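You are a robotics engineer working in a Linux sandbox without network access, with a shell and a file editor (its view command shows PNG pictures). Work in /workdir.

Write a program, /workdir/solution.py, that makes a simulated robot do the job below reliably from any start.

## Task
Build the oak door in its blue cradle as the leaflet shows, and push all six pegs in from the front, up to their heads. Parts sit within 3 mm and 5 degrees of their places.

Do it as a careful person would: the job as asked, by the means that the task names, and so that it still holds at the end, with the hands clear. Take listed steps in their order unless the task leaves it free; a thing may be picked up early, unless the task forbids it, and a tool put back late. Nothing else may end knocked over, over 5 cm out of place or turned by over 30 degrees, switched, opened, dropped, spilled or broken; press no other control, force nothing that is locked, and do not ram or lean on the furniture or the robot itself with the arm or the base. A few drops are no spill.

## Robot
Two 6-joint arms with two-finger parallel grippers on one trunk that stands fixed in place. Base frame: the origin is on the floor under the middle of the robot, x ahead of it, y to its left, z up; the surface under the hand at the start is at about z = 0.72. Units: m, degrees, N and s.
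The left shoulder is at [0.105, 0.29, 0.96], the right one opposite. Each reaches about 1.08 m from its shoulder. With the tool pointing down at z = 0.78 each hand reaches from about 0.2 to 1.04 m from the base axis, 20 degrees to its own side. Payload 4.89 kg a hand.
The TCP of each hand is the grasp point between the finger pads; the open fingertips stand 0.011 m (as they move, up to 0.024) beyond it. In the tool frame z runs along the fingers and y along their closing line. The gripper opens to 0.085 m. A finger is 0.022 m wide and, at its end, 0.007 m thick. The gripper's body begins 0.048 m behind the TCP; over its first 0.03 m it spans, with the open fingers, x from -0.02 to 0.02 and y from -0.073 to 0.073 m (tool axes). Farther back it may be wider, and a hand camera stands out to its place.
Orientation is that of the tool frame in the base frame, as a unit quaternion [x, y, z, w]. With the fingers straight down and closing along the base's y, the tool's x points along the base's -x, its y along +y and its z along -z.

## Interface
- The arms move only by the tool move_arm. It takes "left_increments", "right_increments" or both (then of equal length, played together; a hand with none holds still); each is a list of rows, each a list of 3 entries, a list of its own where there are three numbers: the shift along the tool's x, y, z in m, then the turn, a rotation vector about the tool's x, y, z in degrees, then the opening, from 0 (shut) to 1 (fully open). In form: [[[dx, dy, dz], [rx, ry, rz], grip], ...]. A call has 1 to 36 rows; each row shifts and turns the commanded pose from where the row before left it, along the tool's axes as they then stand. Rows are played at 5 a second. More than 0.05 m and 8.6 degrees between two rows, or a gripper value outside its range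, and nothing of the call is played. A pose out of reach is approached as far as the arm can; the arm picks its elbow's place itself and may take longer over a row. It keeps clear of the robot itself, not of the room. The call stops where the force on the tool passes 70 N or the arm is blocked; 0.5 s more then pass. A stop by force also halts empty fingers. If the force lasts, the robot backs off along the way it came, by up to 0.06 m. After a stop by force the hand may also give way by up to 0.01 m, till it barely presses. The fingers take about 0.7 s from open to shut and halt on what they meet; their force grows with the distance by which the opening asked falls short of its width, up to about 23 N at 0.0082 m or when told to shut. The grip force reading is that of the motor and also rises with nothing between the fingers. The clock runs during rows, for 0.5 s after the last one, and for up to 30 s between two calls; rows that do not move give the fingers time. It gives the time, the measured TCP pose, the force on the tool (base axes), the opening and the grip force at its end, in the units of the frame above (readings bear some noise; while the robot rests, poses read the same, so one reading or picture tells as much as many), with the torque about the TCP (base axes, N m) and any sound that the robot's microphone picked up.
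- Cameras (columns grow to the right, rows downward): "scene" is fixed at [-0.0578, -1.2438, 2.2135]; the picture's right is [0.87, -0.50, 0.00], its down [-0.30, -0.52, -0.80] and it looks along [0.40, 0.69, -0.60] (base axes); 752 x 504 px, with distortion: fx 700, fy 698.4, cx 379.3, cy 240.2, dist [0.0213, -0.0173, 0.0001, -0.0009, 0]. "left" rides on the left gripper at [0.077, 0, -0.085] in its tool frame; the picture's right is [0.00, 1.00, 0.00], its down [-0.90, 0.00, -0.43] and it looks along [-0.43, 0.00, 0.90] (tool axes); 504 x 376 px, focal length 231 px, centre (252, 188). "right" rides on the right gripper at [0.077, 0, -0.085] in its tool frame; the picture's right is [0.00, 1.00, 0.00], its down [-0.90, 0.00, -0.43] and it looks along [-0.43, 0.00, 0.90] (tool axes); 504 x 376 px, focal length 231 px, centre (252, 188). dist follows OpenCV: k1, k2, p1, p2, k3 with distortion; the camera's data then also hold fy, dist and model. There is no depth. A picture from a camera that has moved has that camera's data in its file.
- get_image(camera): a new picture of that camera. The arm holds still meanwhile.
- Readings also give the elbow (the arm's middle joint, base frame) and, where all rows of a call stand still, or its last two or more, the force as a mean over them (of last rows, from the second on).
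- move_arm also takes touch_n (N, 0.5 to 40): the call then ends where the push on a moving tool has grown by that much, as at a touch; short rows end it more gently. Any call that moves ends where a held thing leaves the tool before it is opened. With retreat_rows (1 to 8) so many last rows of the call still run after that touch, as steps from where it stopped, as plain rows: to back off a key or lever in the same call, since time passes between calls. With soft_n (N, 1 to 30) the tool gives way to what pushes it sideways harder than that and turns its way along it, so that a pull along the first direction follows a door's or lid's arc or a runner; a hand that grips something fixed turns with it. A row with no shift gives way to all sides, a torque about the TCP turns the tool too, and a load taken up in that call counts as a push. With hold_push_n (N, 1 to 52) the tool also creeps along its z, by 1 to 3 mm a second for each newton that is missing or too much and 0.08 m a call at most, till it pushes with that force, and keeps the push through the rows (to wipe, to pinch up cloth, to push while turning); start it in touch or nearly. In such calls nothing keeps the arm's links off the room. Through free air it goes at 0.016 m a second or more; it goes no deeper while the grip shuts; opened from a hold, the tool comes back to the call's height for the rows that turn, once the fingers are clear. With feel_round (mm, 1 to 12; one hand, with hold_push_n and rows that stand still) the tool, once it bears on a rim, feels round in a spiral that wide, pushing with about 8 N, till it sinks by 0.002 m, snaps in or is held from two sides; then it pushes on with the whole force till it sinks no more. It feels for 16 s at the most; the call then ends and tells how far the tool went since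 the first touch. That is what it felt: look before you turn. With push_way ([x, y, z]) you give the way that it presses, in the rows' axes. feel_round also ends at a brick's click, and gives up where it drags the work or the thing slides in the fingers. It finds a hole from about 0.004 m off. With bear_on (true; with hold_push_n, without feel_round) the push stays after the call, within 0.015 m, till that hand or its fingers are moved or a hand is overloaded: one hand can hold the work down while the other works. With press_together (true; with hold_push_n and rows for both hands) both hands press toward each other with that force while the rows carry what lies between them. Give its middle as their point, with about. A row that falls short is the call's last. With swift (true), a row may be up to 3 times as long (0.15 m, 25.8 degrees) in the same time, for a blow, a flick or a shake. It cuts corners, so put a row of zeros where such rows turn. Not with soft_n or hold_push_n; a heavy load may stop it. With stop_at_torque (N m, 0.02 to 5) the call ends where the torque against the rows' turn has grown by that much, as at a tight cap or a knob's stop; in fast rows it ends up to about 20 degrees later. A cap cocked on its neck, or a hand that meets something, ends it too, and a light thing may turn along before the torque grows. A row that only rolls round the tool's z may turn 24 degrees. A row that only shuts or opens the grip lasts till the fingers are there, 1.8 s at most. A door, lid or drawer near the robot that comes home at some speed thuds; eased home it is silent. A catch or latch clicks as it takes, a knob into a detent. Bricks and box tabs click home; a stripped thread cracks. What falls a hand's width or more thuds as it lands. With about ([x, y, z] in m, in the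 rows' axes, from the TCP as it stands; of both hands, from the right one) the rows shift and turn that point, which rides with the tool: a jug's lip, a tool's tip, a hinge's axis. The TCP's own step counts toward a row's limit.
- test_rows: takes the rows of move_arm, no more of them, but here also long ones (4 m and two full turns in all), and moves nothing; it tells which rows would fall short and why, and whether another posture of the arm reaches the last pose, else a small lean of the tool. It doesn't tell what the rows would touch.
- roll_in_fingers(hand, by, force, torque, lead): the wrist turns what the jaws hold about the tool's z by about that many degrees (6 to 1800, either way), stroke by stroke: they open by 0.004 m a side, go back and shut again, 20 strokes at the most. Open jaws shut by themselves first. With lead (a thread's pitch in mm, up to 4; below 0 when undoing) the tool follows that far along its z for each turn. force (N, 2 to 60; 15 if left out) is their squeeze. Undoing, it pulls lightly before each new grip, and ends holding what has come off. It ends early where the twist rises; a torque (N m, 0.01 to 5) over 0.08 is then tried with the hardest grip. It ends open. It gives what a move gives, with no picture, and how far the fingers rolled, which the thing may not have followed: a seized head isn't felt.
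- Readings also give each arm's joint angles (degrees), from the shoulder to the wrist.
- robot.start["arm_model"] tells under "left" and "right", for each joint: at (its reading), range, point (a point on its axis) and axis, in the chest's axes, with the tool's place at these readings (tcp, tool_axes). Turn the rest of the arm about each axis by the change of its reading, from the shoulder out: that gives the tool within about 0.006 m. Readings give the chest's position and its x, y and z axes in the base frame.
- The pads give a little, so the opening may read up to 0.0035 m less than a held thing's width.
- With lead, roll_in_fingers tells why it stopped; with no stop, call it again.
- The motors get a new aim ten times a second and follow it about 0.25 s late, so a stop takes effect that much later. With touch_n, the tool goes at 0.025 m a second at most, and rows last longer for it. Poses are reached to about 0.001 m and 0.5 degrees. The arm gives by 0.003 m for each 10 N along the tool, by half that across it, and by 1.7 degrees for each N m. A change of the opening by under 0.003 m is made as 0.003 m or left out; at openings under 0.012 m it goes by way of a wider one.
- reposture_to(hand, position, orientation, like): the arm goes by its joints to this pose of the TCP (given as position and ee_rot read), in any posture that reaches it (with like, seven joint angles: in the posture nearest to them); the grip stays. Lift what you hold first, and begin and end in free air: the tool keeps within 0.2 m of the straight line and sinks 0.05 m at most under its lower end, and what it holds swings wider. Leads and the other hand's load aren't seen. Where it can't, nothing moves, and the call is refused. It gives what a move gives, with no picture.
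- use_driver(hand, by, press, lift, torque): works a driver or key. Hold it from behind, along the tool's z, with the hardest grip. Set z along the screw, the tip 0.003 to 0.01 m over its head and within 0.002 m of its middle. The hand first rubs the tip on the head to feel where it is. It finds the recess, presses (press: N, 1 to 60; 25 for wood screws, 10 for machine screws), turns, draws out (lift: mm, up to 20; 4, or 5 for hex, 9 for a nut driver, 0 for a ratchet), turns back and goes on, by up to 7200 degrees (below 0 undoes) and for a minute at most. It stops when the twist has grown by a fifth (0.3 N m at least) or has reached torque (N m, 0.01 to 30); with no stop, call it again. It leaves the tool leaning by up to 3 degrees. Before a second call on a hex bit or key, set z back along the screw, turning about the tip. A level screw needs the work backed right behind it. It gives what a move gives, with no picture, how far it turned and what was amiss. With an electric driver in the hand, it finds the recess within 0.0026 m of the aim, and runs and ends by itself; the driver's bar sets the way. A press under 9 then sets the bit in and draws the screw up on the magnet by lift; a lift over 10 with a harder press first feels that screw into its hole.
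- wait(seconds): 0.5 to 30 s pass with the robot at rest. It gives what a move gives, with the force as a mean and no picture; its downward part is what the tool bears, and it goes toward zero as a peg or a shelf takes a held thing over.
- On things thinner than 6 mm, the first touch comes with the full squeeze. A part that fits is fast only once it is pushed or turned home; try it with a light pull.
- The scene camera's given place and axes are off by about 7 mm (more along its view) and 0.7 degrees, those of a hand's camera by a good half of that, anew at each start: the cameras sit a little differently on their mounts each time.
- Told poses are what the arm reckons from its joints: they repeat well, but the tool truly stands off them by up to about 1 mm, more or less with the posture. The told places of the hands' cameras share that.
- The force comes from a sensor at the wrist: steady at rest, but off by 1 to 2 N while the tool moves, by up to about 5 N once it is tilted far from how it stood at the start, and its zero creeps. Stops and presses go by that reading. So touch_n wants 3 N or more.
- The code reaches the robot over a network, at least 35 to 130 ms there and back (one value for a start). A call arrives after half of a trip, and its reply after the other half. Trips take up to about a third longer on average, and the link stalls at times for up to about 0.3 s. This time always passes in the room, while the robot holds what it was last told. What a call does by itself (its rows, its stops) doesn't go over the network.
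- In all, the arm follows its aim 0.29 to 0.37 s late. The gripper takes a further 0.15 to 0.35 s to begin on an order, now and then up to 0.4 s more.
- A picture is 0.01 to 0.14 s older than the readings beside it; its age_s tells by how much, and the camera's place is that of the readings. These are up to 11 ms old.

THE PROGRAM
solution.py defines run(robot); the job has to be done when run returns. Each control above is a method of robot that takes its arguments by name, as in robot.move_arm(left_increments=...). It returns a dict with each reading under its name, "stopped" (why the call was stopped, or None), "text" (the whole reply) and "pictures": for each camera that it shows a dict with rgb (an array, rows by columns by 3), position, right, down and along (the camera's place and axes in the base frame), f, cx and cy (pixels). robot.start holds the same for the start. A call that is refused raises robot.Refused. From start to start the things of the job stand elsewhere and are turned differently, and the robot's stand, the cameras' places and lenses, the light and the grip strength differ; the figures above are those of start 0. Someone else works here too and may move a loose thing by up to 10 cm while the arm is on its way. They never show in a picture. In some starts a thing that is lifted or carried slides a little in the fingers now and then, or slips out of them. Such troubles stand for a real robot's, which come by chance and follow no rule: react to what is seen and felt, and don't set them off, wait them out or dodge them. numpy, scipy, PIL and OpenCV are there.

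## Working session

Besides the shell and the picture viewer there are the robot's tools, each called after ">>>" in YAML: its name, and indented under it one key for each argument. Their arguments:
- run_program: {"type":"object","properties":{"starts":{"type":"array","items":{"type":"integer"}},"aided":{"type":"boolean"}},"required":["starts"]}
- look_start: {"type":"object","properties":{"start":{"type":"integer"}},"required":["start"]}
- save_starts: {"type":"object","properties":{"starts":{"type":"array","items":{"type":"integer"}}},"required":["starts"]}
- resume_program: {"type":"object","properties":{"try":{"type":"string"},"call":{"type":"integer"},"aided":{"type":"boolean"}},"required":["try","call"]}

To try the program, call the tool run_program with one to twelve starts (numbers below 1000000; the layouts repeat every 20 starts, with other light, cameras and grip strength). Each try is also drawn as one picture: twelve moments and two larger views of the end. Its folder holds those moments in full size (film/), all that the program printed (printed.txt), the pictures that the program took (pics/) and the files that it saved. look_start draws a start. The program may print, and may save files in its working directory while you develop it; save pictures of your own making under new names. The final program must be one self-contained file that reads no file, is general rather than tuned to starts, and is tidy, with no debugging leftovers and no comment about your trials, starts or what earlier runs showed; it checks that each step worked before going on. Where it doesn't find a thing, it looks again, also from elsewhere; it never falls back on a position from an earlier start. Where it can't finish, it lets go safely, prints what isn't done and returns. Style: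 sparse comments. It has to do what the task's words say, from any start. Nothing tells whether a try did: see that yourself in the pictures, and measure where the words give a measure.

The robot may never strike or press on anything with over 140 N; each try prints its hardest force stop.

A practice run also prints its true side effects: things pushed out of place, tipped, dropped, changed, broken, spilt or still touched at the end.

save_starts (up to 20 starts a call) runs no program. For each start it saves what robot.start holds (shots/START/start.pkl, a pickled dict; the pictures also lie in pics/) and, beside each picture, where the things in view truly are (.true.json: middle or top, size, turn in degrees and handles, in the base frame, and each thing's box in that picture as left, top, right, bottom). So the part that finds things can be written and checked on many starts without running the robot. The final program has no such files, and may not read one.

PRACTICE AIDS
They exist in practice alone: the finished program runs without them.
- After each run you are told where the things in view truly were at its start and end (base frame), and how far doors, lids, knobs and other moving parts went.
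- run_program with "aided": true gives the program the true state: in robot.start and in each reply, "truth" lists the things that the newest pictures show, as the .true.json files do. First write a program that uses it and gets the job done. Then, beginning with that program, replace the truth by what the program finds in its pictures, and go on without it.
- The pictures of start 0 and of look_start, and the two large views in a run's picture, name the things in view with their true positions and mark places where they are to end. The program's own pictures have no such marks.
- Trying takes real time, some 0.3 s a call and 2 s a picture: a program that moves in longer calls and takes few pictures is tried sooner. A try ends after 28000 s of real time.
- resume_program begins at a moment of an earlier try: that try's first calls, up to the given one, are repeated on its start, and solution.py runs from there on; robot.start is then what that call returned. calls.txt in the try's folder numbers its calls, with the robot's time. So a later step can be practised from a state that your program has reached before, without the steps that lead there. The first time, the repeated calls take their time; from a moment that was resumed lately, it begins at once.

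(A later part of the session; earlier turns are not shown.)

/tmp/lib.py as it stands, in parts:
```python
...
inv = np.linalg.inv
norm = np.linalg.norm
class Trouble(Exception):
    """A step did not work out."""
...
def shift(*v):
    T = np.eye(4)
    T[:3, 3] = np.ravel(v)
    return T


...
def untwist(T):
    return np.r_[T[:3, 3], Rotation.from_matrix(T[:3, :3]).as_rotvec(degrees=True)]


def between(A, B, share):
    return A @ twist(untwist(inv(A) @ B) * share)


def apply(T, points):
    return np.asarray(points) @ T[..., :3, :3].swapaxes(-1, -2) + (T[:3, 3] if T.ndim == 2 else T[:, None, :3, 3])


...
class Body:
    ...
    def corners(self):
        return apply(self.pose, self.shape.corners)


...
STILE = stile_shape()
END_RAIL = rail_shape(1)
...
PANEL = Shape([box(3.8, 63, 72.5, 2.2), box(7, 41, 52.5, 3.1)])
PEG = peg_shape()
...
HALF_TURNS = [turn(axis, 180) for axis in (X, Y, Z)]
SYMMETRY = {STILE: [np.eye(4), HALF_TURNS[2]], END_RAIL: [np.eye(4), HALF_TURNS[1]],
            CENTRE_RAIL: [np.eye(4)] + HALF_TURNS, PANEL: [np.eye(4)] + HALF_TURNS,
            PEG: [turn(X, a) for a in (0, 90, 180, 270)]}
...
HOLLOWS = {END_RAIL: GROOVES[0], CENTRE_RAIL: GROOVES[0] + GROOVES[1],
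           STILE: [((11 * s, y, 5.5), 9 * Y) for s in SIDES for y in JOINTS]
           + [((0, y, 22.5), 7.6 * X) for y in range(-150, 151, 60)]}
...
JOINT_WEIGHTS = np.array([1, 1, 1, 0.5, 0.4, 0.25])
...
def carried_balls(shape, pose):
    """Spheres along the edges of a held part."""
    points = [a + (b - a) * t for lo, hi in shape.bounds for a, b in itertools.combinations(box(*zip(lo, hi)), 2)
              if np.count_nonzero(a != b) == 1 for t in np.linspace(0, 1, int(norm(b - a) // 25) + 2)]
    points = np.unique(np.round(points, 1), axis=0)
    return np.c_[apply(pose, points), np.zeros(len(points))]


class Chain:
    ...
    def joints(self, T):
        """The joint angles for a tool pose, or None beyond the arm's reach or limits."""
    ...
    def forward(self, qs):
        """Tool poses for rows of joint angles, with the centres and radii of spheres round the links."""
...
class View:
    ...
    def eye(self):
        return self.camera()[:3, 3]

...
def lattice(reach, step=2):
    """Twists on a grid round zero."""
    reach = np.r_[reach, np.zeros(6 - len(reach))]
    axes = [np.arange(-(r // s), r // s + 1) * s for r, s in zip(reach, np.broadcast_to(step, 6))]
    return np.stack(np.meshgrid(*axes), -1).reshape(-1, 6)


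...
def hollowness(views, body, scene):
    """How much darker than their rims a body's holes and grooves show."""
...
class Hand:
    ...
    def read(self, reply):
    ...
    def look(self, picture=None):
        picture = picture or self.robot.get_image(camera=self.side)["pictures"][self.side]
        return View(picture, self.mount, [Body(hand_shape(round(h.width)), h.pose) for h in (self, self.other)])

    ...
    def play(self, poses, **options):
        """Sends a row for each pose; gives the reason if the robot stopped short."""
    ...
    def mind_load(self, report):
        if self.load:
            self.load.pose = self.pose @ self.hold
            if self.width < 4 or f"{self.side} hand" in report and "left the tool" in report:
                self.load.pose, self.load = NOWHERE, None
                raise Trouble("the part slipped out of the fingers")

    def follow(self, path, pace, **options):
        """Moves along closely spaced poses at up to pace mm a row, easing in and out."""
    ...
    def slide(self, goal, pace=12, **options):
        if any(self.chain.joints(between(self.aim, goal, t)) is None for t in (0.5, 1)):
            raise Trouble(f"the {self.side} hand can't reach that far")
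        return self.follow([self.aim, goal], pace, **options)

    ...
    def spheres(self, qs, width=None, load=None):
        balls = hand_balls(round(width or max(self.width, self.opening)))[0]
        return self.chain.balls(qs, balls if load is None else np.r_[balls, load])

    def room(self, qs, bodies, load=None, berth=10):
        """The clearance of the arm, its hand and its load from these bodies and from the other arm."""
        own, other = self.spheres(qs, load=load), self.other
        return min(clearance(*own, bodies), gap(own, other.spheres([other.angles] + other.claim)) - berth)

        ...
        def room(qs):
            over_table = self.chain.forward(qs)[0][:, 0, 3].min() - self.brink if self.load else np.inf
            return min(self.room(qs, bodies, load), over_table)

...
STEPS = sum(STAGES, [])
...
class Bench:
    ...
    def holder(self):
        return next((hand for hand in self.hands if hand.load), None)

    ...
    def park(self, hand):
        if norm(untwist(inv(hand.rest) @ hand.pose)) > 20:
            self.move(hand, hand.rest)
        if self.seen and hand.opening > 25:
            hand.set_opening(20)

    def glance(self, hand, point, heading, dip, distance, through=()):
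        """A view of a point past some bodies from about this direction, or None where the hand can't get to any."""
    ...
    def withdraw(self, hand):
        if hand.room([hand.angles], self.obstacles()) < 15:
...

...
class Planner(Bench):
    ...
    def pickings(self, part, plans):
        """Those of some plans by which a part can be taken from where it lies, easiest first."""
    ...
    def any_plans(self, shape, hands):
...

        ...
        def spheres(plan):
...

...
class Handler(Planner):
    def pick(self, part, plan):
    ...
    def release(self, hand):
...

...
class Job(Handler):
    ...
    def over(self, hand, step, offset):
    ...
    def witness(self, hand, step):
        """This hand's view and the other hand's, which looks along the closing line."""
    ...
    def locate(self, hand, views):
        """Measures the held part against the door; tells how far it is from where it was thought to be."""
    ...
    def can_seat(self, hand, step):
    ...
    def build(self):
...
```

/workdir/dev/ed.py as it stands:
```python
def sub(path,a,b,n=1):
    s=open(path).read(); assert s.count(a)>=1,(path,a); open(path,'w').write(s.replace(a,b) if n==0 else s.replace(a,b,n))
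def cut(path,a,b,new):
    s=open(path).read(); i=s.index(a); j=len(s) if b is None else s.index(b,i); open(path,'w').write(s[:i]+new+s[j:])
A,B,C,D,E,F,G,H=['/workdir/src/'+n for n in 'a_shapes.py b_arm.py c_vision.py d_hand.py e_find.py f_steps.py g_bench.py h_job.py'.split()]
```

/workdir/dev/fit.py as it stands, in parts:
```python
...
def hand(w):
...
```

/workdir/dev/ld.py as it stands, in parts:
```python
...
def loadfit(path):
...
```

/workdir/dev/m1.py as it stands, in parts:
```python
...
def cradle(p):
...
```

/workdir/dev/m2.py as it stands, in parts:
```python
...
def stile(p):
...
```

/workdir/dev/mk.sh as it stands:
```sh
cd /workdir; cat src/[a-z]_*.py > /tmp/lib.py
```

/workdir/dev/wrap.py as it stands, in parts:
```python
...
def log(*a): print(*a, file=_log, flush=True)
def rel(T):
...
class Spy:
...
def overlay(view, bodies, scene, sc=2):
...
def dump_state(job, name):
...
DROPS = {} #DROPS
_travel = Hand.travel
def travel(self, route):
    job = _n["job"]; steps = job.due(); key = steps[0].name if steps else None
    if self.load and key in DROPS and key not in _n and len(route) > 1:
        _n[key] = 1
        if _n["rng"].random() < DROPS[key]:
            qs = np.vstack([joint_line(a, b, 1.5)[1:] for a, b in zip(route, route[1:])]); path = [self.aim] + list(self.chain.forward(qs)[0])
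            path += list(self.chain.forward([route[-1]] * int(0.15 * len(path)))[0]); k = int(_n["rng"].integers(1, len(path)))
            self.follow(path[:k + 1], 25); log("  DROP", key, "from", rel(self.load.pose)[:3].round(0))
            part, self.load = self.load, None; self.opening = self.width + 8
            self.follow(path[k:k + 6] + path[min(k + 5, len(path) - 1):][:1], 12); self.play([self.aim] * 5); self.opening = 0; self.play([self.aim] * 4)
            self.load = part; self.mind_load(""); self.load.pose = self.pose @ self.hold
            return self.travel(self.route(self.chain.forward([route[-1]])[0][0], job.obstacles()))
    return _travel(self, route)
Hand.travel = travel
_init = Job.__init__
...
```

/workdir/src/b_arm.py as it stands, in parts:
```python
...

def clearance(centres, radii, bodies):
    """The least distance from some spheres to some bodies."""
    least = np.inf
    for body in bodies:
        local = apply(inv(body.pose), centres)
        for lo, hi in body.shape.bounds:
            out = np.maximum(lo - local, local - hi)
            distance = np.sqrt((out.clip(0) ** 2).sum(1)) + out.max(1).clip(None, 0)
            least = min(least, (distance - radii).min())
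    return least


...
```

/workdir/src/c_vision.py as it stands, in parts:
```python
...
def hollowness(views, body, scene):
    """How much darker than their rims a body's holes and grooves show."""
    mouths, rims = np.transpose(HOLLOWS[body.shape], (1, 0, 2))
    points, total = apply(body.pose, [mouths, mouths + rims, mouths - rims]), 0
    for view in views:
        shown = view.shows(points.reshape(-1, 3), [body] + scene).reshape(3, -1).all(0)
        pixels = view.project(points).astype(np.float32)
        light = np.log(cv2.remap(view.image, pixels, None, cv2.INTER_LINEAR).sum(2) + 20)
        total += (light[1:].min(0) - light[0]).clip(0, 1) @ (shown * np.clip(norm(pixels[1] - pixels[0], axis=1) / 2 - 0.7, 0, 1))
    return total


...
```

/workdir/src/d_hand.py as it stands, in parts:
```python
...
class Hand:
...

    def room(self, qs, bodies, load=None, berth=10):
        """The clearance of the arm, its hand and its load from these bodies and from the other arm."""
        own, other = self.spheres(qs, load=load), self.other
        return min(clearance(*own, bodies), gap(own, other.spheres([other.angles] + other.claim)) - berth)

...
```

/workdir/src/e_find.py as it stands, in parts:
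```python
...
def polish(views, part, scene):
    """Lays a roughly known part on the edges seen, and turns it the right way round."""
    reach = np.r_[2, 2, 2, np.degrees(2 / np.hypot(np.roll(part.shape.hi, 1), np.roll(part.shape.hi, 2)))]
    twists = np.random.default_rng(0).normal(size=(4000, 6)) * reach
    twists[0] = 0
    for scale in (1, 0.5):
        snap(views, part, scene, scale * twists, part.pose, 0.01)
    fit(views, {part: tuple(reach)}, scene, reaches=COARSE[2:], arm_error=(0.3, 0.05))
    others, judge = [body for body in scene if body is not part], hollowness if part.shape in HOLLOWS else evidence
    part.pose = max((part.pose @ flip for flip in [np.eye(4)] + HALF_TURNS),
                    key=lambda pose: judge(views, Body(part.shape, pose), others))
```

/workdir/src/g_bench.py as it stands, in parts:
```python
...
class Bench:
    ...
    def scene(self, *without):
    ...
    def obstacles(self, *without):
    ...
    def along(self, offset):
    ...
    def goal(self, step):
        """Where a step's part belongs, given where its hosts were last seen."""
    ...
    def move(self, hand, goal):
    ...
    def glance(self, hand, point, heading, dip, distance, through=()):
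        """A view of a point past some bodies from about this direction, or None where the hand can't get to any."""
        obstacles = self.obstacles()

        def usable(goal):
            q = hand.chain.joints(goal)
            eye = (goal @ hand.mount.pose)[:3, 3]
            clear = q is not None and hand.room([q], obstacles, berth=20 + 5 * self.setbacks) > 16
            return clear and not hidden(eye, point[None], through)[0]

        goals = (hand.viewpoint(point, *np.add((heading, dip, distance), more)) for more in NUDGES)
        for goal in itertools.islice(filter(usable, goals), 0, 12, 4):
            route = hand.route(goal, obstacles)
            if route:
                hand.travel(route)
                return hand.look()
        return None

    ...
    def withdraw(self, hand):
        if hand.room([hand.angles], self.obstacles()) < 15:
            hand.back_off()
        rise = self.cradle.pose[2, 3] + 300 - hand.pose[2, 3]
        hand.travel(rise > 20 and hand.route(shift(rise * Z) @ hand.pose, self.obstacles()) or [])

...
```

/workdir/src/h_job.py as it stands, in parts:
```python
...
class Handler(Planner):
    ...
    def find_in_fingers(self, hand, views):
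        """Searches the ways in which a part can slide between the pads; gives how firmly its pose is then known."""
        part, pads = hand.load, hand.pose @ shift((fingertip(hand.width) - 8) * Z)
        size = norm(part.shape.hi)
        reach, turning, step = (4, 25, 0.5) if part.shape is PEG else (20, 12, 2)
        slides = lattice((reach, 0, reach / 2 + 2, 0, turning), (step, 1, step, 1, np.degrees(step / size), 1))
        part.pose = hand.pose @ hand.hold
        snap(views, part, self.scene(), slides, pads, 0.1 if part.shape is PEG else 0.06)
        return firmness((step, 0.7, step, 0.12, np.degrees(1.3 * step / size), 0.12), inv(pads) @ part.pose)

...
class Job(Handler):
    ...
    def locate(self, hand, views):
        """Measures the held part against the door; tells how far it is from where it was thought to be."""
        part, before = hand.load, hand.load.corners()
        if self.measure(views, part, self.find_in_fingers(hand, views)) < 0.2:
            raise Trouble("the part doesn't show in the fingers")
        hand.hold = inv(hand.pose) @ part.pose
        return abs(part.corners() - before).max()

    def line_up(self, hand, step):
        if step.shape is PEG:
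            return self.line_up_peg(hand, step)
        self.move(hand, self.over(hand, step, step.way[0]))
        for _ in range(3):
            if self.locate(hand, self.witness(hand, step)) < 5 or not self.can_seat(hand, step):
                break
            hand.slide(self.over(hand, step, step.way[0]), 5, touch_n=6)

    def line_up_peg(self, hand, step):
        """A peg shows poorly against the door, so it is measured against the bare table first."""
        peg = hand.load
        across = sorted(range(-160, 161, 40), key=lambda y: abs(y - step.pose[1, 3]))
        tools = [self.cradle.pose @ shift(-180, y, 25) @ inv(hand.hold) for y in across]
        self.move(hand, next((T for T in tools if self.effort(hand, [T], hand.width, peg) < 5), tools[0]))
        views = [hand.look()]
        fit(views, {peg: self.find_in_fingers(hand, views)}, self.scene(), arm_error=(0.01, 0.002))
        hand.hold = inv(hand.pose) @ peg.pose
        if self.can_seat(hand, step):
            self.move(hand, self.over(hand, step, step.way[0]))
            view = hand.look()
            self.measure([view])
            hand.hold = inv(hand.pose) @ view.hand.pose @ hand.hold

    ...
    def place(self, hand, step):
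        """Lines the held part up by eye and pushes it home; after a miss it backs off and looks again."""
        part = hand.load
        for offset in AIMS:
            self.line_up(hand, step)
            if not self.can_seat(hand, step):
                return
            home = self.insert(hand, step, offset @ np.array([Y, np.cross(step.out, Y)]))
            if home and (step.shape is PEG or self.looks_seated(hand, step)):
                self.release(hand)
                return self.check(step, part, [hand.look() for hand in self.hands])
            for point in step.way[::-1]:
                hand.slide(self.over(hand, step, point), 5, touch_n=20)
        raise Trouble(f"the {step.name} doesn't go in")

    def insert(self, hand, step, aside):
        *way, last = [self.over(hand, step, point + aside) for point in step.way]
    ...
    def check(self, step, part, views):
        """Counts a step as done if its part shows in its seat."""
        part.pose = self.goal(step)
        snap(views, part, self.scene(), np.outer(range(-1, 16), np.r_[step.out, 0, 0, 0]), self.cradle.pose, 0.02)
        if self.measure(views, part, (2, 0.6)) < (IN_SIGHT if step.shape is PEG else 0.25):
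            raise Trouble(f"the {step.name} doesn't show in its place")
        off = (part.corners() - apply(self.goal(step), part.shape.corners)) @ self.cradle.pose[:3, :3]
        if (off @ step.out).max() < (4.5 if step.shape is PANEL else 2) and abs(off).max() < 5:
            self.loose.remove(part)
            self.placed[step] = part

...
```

```bash
cd /workdir && export OMP_NUM_THREADS=1 OPENBLAS_NUM_THREADS=1 && python3 - <<'EOF'
exec(open('dev/ed.py').read())
cut(B,"def clearance(",None,'''def distances(centres, radii, bodies):
    """The distance from each of some spheres to the nearest of some bodies."""
    least = np.full(len(centres), np.inf)
    for body in bodies:
        local = apply(inv(body.pose), centres)
        for lo, hi in body.shape.bounds:
            out = np.maximum(lo - local, local - hi)
            least = np.minimum(least, np.sqrt((out.clip(0) ** 2).sum(1)) + out.max(1).clip(None, 0))
    return least - radii


def clearance(centres, radii, bodies):
    return distances(centres, radii, bodies).min()


def spacing(shape, poses, bodies):
    """The least distance from a shape at any of these poses to some bodies."""
    return clearance(apply(np.array(poses), shape.dots).reshape(-1, 3), 0, bodies)


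def gaps(some, others):
    """The distance from each of some spheres to the nearest of some others, up to 100."""
    (centres, radii), (other_centres, other_radii) = some, others
    outside = np.maximum(other_centres.min(0) - centres, centres - other_centres.max(0)).max(1)
    near, least = outside < 150 + radii, np.full(len(centres), 100.0)
    least[near] = (cdist(centres[near], other_centres) - other_radii - radii[near, None]).min(1, initial=100)
    return least


def gap(some, others):
    return gaps(some, others).min()


def joint_line(a, b, step):
    return np.linspace(a, b, int(np.ceil(abs((b - a) * JOINT_WEIGHTS).max() / step)) + 1)


def find_path(chain, start, goal, rooms):
    """Joint waypoints to the goal, over and around what is in the way; rooms(qs) are their clearances."""
    first, last = rooms([start, goal])
    needed = np.clip(0.7 * min(first, last) - 1, 0.3, 12)
    if last < needed:
        return None

    def free(a, b):
        line = joint_line(a, b, 0.8)
        least = np.minimum(needed, first - 1 + 2 * abs((line - start) * JOINT_WEIGHTS).max(1))
        return (rooms(line[::5]) >= least[::5]).all() and (rooms(line) >= least).all()

    if free(start, goal):
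        return [start, goal]
    nodes = [start, goal]
    for T in chain.forward([start, goal, (start + goal) / 2])[0]:
        moves = itertools.product((0, -60, -150), (0, -130, 130), (0, 60, 150, 260))
        poses = [shift(move) @ T for move in moves if move[0] or move[2]]
        poses += [shift(25, 0, up) @ T for up in (40, 150)] + [T @ shift(-back * Z) for back in (50, 150)]
        nodes += [q for q in map(chain.joints, poses) if q is not None and rooms([q])[0] >= needed + 2]
    lengths, checked = cdist(nodes * JOINT_WEIGHTS, nodes * JOINT_WEIGHTS, "chebyshev") + 8, set()
    for _ in range(300):
        before, route = dijkstra(lengths, indices=1, return_predecessors=True)[1], [0]
        while before[route[-1]] >= 0:
            route.append(before[route[-1]])
        if route[-1] != 1:
            break
        for i, j in zip(route, route[1:]):
            if (i, j) not in checked and not free(nodes[i], nodes[j]):
                lengths[i, j] = lengths[j, i] = np.inf
                break
            checked.add((i, j))
        else:
            return [nodes[i] for i in route]
    return None
''')
cut(D,"    def room(self",None,'''    def rooms(self, qs, bodies, load=None, berth=10):
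        """For each posture, the clearance of the arm, its hand and its load from some bodies and the other arm."""
        own, other = self.spheres(qs, load=load), self.other
        apart = gaps(own, other.spheres([other.angles] + other.claim)) - berth
        return np.minimum(distances(*own, bodies), apart).reshape(len(qs), -1).min(1)

    def route(self, goal, bodies):
        """The legs of a free way to a pose, each as tool poses with the pace between them, or None."""
        q = self.chain.joints(goal)
        load = carried_balls(self.load.shape, self.hold) if self.load else None
        bodies = [b for b in bodies if b is not self.load]
        brink = min(self.brink, self.pose[0, 3] - 30, goal[0, 3] - 30) if self.load else -np.inf

        def rooms(qs):
            return np.minimum(self.rooms(qs, bodies, load), self.chain.forward(qs)[0][:, 0, 3] - brink)

        nodes = q is not None and find_path(self.chain, self.angles, q, rooms)
        if not nodes:
            return None
        lines = [joint_line(a, b, 1.5)[1:] for a, b in zip(nodes, nodes[1:])]
        return [(list(self.chain.forward(line)[0]), np.clip(2 * rooms(line), 8, 25 if self.load else 40))
                for line in lines if len(line)]

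    def travel(self, route):
        for path, paces in route:
            stopped = self.follow([self.aim] + path, paces)
            if stopped:
                raise Trouble(f"the {self.side} hand was stopped: {stopped}")
            # The rows are relative, so the robot's aim drifts away from the one kept here.
            self.aim = between(self.aim, self.pose, 0.75)
''')
sub(G,"hand.room([q], obstacles, berth=20 + 5 * self.setbacks) > 16","hand.rooms([q], obstacles, berth=20 + 5 * self.setbacks)[0] > 16")
sub(G,"hand.room([hand.angles], self.obstacles()) < 15","hand.rooms([hand.angles], self.obstacles())[0] < 15")
sub(G,"            if route:\n                hand.travel(route)","            if route is not None:\n                hand.travel(route)")
sub(C,"clip(0, 1) @ (shown * np.clip(norm(pixels[1] - pixels[0], axis=1) / 2 - 0.7, 0, 1))","XXX")
cut(C,"        total += (light","    return total",'''        weights = shown * np.clip(norm(pixels[1] - pixels[0], axis=1) / 2 - 0.7, 0, 1)
        total += (np.clip(light[1:].min(0) - light[0], 0, 0.6) - 0.15) @ weights
''')
sub(H,"""            for point in step.way[::-1]:
                hand.slide(self.over(hand, step, point), 5, touch_n=20)
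""","""            for point in step.way[::-1]:
                pose = self.over(hand, step, point)
                if (pose - hand.pose)[:3, 3] @ self.along(step.out)[:3, 3] > -3:
                    hand.slide(pose, 5, touch_n=20)
""")
cut(H,"        reach, turning, step = (4","        part.pose = hand.pose @ hand.hold",'''        reach, turning, step = (3.5, 25, 0.5) if part.shape is PEG else (30, 12, 2)
        slides = lattice((reach, 0, reach, 0, turning), (step, 1, step, 1, np.degrees(step / size), 1))
        slides[:, [0, 2]] -= np.round(0.6 * reach * pads[2, [0, 2]] / step) * step
''')
sub(H,"0.1 if part.shape is PEG else 0.06","0.1")
EOF
sh dev/mk.sh; cat > /tmp/h.py <<'EOF'
exec(open('/workdir/dev/ld.py').read())
import re
for d in sorted(glob.glob('/workdir/runs/017_start*')):
    if d.endswith('26'): continue
    out=[]
    for f in sorted(glob.glob(d+'/fit*.pkl')):
        V,B,D=loadfit(f); p=B[0]
        if p.shape not in (STILE,END_RAIL) or D['n']>1 and p.pose[2,3]<0: continue
        if p.shape is STILE and D['sig'][0].__class__ is tuple and len(D['sig'][0])==6: continue
        flip=HALF_TURNS[1] if p.shape is STILE else HALF_TURNS[2]
        a,b=[hollowness(V,Body(p.shape,p.pose@t),B[1:]) for t in (np.eye(4),flip)]
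        out.append('%s%s:%.1f'%(f[-6:-4],'s' if p.shape is STILE else 'r',a-b))
    print(d[-7:],' '.join(out[:34]))
EOF
python3 /tmp/h.py
```

```text
start21 01s:5.1 02s:2.1 03s:4.0 04s:5.6 05r:0.0 06r:0.0 07r:2.2 08r:2.2 09r:2.7 10r:0.0 11r:0.4 12r:0.4 13r:0.5 14r:0.5 15r:0.4 20r:-0.8 21r:-0.7 22r:-1.8 23r:-1.8 24r:-2.5
start23 01s:5.6 02s:1.3 03s:1.1 04s:0.7 05s:1.9 06s:3.5 07s:4.6 08r:0.0 09r:1.8 10r:1.8 11r:2.7 12r:0.0 13r:0.4 14r:0.5 15r:0.5 16r:0.5 17r:0.5 18r:0.5 19r:0.5 20r:0.5 21r:0.5 22r:0.5 23r:0.6 24r:0.7 25r:0.6 26r:0.6 27r:0.6 28r:0.5 29r:0.4 30r:0.6 31r:0.6 32r:0.6 33r:0.7 34r:0.6
start24 01s:4.8 02s:3.3 03s:4.3 04s:5.6 05r:0.0 06r:1.8 07r:1.8 08r:2.6 09r:0.0 10r:1.3 11r:2.3 12r:1.7
start25 01s:3.5 02s:1.6 03s:2.1 04s:3.7 05r:0.0 06r:0.0 07r:1.5 08r:1.3 09r:1.9 11r:0.0 12r:0.0 13r:1.8 14r:1.8 15r:2.7
start27 01s:5.0 02s:1.6 03s:2.9 04s:5.6 05r:0.0 06r:1.8 07r:1.8 08r:2.5 09r:0.0 10r:0.6 11r:0.6 12r:0.8 26s:2.9 27s:1.2 28s:0.6 29s:1.2 30s:1.0 31s:2.2 32s:2.2 33s:2.3 34s:3.1
start30 01s:5.1 02s:1.8 03s:4.0 04s:5.5 05r:0.0 06r:0.0 07r:1.8 08r:1.8 09r:2.7 14r:0.0 15r:0.0 16r:1.8 17r:1.5 18r:2.4 27s:2.8 28s:3.8 29s:0.9 30s:2.0 31s:2.1 32s:2.8
start33 01s:4.7 02s:4.5 03s:1.5 04s:3.8 05s:5.1 06r:0.0 07r:1.7 08r:1.8 09r:2.7 10r:0.0 11r:0.4 12r:0.5 13r:0.7
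```

```bash
cd /workdir && export OMP_NUM_THREADS=1 OPENBLAS_NUM_THREADS=1 && cat dev/mkx.py dev/x1.py; python3 - <<'EOF'
exec(open('dev/ed.py').read())
cut(E,"    others, judge = [body",None,'''    turn_right(views, part, scene, 0)


def turn_right(views, part, scene, doubt=0.3):
    """Turns a part over if the pictures show it to be the other way round."""
    others, judge = [body for body in scene if body is not part], hollowness if part.shape in HOLLOWS else evidence
    flips = [np.eye(4)] + HALF_TURNS * (part.shape in (STILE, END_RAIL) or part.shape is PEG and not doubt)
    scores = [judge(views, Body(part.shape, part.pose @ flip), others) for flip in flips]
    if max(scores) > scores[0] + doubt:
        part.pose = part.pose @ flips[np.argmax(scores)]
''')
sub(H,"""            raise Trouble("the part doesn't show in the fingers")
""","""            raise Trouble("the part doesn't show in the fingers")
        turn_right(views, part, self.scene())
""")
sub(H,"""        off = (part.corners()""","""        turn_right(views, part, self.scene())
        off = (part.corners()""")
cut(H,"        self.move(hand, self.over(hand, step, step.way[0]))\n        for _ in range(3):","    def line_up_peg",'''        for _ in range(3):
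            self.move(hand, self.over(hand, step, step.way[0]))
            if self.locate(hand, self.witness(hand, step)) < 5 or not self.can_seat(hand, step):
                break

''')
EOF
ls runs/017_start24/state* runs/017_start33/state* | tr '\n' ' '; grep -n "HUNT\|TROUBLE" -B1 runs/017_start24/log.txt | head -12 | cut -c1-120
```

```text
import sys,pickle,base64,numpy as np
# mkx.py RUN FIT script : solution.py = lib + logger + state + script
run,fit,script=sys.argv[1:4]
d=pickle.load(open(f'runs/{run}/fit{int(fit):03d}.pkl','rb'))
import glob
mounts={}
for f in sorted(glob.glob(f'runs/{run}/fit*.pkl'))[:4]+[f'runs/{run}/fit{int(fit):03d}.pkl']:
    for v in pickle.load(open(f,'rb'))['views']: mounts[v['side']]=v['mount'].tolist()
k=int(run.split('start')[1])%20
s=pickle.load(open(f'shots/{k}/start.pkl','rb'))
st=dict(bodies=[(n,p.tolist()) for n,p in d['bodies']],mounts=mounts,arm_model=s['arm_model'],chest=list(map(float,s['chest position'])))
src=open('/tmp/lib.py').read()+'\n_ST='+repr(st)+'\n'+open(script).read()+open('dev/wrap.py').read()
open('solution.py','w').write(src)
exec(open('/workdir/dev/ld.py').read())
V=[]
for n in (2,3,4):
    v,B,d=loadfit(f'runs/011_start4/fit{n:03d}.pkl'); V+=v
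    if n==2: bodies=B
peg=bodies[0]; C=[b for b in bodies if b.shape is CRADLE][0].pose; scene=bodies[1:]
pad=V[0].hand.pose@shift(0,0,17)
t=time.time(); print(snap(V,peg,scene,lattice((5,0,5,0,25,0),(1,1,1,1,2,1)),pad,0.05),untwist(inv(C)@peg.pose),time.time()-t)
anch=[b for b in scene if b.shape in (STILE,END_RAIL,PANEL,CENTRE_RAIL,CRADLE)]
fit(V,{peg:firmness((2,.7,2,.7,5,.7),inv(pad)@peg.pose)},scene,anch); print(untwist(inv(C)@peg.pose),[support([v],peg,scene) for v in V])
ims=[zoom(v,[peg]+anch,scene,peg.pose[:3,3],(30,22),11) for v in V]
cv2.imwrite('v/a.png',np.vstack([np.hstack(ims[1:]),np.hstack([ims[0],ims[0]*0])]))
runs/017_start24/state018.pkl runs/017_start24/state030.pkl runs/017_start24/state044.pkl runs/017_start24/state053.pkl runs/017_start24/state067.pkl runs/017_start24/state077.pkl runs/017_start24/state093.pkl runs/017_start24/state103.pkl runs/017_start24/state121.pkl runs/017_start24/state131.pkl runs/017_start24/state136.pkl runs/017_start24/state161.pkl runs/017_start24/state171.pkl runs/017_start24/state178.pkl runs/017_start24/state195.pkl runs/017_start24/state199.pkl runs/017_start24/state224.pkl runs/017_start24/state225.pkl runs/017_start24/state250.pkl runs/017_start24/state251.pkl runs/017_start24/state276.pkl runs/017_start24/state277.pkl runs/017_start24/state302.pkl runs/017_start24/state303.pkl runs/017_start24/state328.pkl runs/017_start24/state329.pkl runs/017_start24/state354.pkl runs/017_start24/state355.pkl runs/017_start24/state380.pkl runs/017_start24/state381.pkl runs/017_start24/state406.pkl runs/017_start33/state018.pkl runs/017_start33/state029.pkl runs/017_start33/state035.pkl runs/017_start33/state058.pkl runs/017_start33/state068.pkl runs/017_start33/state080.pkl runs/017_start33/state096.pkl runs/017_start33/state104.pkl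 runs/017_start33/state118.pkl runs/017_start33/state126.pkl runs/017_start33/state140.pkl runs/017_start33/state149.pkl runs/017_start33/state164.pkl runs/017_start33/state172.pkl runs/017_start33/state177.pkl runs/017_start33/state200.pkl runs/017_start33/state224.pkl runs/017_start33/state231.pkl runs/017_start33/state244.pkl runs/017_start33/state261.pkl runs/017_start33/state265.pkl runs/017_start33/state288.pkl runs/017_start33/state298.pkl runs/017_start33/state300.pkl runs/017_start33/state323.pkl runs/017_start33/state324.pkl runs/017_start33/state347.pkl runs/017_start33/state348.pkl runs/017_start33/state371.pkl runs/017_start33/state372.pkl runs/017_start33/state395.pkl runs/017_start33/state396.pkl runs/017_start33/state419.pkl runs/017_start33/state420.pkl runs/017_start33/state443.pkl runs/017_start33/state444.pkl runs/017_start33/state467.pkl 149-   #135 t294 r n4 at [-32.6  71.3 355.7] err [-0.6 -0.1 -1.7] 0.5° F [-0.1 -0.7 -0.1] w0.0  
150:!! TROUBLE the part slipped out of the fingers
--
165-   #160 t333 r n9 at [-187.6 -431.5  346.4] err [-0.2  0.3  0.8] 0.4° F [-0.4 -0.2  1.6] w0.0  
166:  HUNT panel True tour 2 [-106.   55.   12.] up [ 1.   -0.   -0.06] sup 0.57 agree 1.18
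--
200-  CHECK left panel ok [ 0.2 -0.6  1.  -0.2 -0.1 -0. ]
201:!! TROUBLE no hand can take a part for the right panel
--
219-   #223 t472 r n9 at [-186.  -431.9  346.3] err [ 1.4 -0.1  0.7] 0.4° F [-0.6 -0.1  1.6] w19.5  
220:!! TROUBLE no hand can take a part for the right panel
--
```

```bash
cd /workdir && cat > dev/res.py <<'EOF'
import sys,pickle,subprocess
# res.py RUN CALL [script] : solution.py resumes with the state saved at that call
run,call=sys.argv[1:3]; subprocess.run(['sh','dev/mk.sh'])
st=pickle.load(open(f'runs/{run}/state{int(call):03d}.pkl','rb'))
s=pickle.load(open(f'shots/{int(run.split("start")[1])%20}/start.pkl','rb'))
st['arm_model']=s['arm_model']; st['chest']=list(map(float,s['chest position']))
for h in st['hands']: h['brink']=float(h['brink']); h['opening']=float(h['opening'])
src=open('/tmp/lib.py').read()+open('dev/wrap.py').read()+'\n_ST='+repr(st)+'''
def experiment(job): job.build()
def run(robot):
    spy=Spy(robot); st=_ST; _n["calls"]=st["call"]
    pic=dict(position=[0,0,0],right=X,down=Y,along=Z,rgb=np.zeros(3))
    spy.start={**robot.start,"arm_model":st["arm_model"],"chest position":st["chest"],"pictures":dict(left=pic,right=pic)}
    job=Job(spy); job.seen=True; job.cradle.pose=np.array(st['cradle'])
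    mk=lambda L:[Body(globals()[n],np.array(p)) for n,p in L]
    job.loose,job.racks=mk(st['loose']),mk(st['racks']); job.placed={s:Body(s.shape,np.array(st['placed'][s.name])) for s in STEPS if s.name in st['placed']}
    for h,d in zip(job.hands,st['hands']):
        h.mount.pose=np.array(d['mount']); h.aim=np.array(d['aim']); h.opening=d['opening']; h.brink=d['brink']
        if d['load'] is not None: h.load=job.loose[d['load']]; h.hold=np.array(d['hold'])
    try: experiment(job)
    except Exception: log(traceback.format_exc()); print(traceback.format_exc()[-400:])
    dump_state(job,"state%03d.pkl" % _n["calls"]); log("done real %.0fs call %d" % (time.time() - _n["t0"],_n["calls"]))
'''+(open(sys.argv[3]).read() if len(sys.argv)>3 else '')
open('solution.py','w').write(src); exec(compile(src,'s','exec'),{})
EOF
python3 - <<'EOF'
exec(open('dev/ed.py').read())
W='/workdir/dev/wrap.py'
cut(W,"    if self.load and key in DROPS","Hand.travel = travel",'''    if self.load and key in DROPS and key not in _n and route:
        _n[key] = 1
        if _n["rng"].random() < DROPS[key]:
            path = [self.aim] + sum((p for p, _ in route), []); end = path[-1]; k = int(_n["rng"].integers(max(1, len(path) // 5), len(path)))
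            self.follow(path[:k + 1], 25); log("  DROP", key, "from", rel(self.load.pose)[:3].round(0))
            part, self.load = self.load, None; self.opening = self.width + 8
            self.follow(path[k:k + 6] + path[min(k + 5, len(path) - 1):][:1], 12); self.play([self.aim] * 5); self.opening = 0; self.play([self.aim] * 4)
            self.load = part; self.mind_load(""); self.load.pose = self.pose @ self.hold
            return self.travel(self.route(end, job.obstacles()))
    return _travel(self, route)
''')
EOF
cat > /tmp/e1.py <<'EOF'
def shot(job,hand,name):
    v=hand.look(); cv2.imwrite(name+".jpg",overlay(v,[b for b in job.loose if b.shape is PANEL],job.scene())); return v
def experiment(job):
    L,R=job.hands; C=job.cradle.pose
    panel=[p for p in job.loose if p.shape is PANEL][0]; stile=[p for p in job.loose if p.shape is STILE][0]
    log(rel(panel.pose),rel(stile.pose))
    job.pick(stile,job.pickings(stile,job.any_plans(STILE,job.hands))[0]); h=job.holder()
    goal=C@shift(-290,60,22.5)@HALF_TURNS[1]
    goal=min((goal@s for s in SYMMETRY[STILE]),key=lambda g:norm(untwist(inv(stile.pose)@g)[3:]))
    tool=goal@inv(h.hold); job.move(h,shift(40*Z)@tool); h.slide(shift(6*Z)@tool,6,touch_n=5); h.slide(shift(-15*Z)@h.aim,2,touch_n=4); job.release(h)
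    job.withdraw(h); job.park(h)
    v=job.glance(L,panel.pose[:3,3],0,60,300); cv2.imwrite("a.jpg",overlay(v,[panel,stile],job.scene()))
EOF
python3 dev/res.py 017_start24 199 /tmp/e1.py
```

```text
(no output)
```

>>> resume_program:
  try: "017_start24"
  call: 199

```text
start 24: the program ran to its end; ended at 489 s after 20 calls; force stops 0; side effects: none; picture: runs/018_start24/film.png
truly, at the start (base frame, m): grooved door stile middle [0.767, -0.119, 0.742], turned -91.0 degrees; grooved door stile middle [0.677, -0.142, 0.742], turned -85.0 degrees; end door rail middle [0.71, 0.14, 0.823], turned -90.0 degrees; centre door rail middle [0.91, 0.14, 0.823], turned -90.0 degrees; end door rail middle [0.81, 0.14, 0.823], turned -90.0 degrees; raised door panel middle [0.84, -0.47, 0.798], turned -90.0 degrees; raised door panel middle [0.92, -0.47, 0.798], turned -90.0 degrees; square headed peg middle [0.741, -0.385, 0.753], turned -90.0 degrees; square headed peg middle [0.741, -0.423, 0.753], turned -90.0 degrees; square headed peg middle [0.741, -0.461, 0.753], turned -90.0 degrees; square headed peg middle [0.741, -0.499, 0.753], turned -90.0 degrees; square headed peg middle [0.741, -0.537, 0.753], turned -90.0 degrees; square headed peg middle [0.741, -0.575, 0.753], turned -90.0 degrees
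truly, at the end (base frame, m): grooved door stile middle [0.89, -0.15, 0.792], turned 90.0 degrees; grooved door stile middle [0.6, -0.09, 0.742], turned -90.0 degrees; end door rail middle [0.89, 0.007, 0.88], turned -90.0 degrees; centre door rail middle [0.89, -0.15, 0.88], turned -90.0 degrees; end door rail middle [0.89, -0.307, 0.88], turned 90.0 degrees; raised door panel middle [0.783, -0.096, 0.731], turned -86.0 degrees; raised door panel middle [0.89, -0.072, 0.879], turned -90.0 degrees; square headed peg middle [0.741, -0.385, 0.753], turned -90.0 degrees; square headed peg middle [0.741, -0.423, 0.753], turned -90.0 degrees; square headed peg middle [0.741, -0.461, 0.753], turned -90.0 degrees; square headed peg middle [0.741, -0.499, 0.753], turned -90.0 degrees; square headed peg middle [0.741, -0.537, 0.753], turned -90.0 degrees; square headed peg middle [0.741, -0.575, 0.753], turned -90.0 degrees; door leaflet middle [1.051, -0.385, 0.853], turned -88.0 degrees
```

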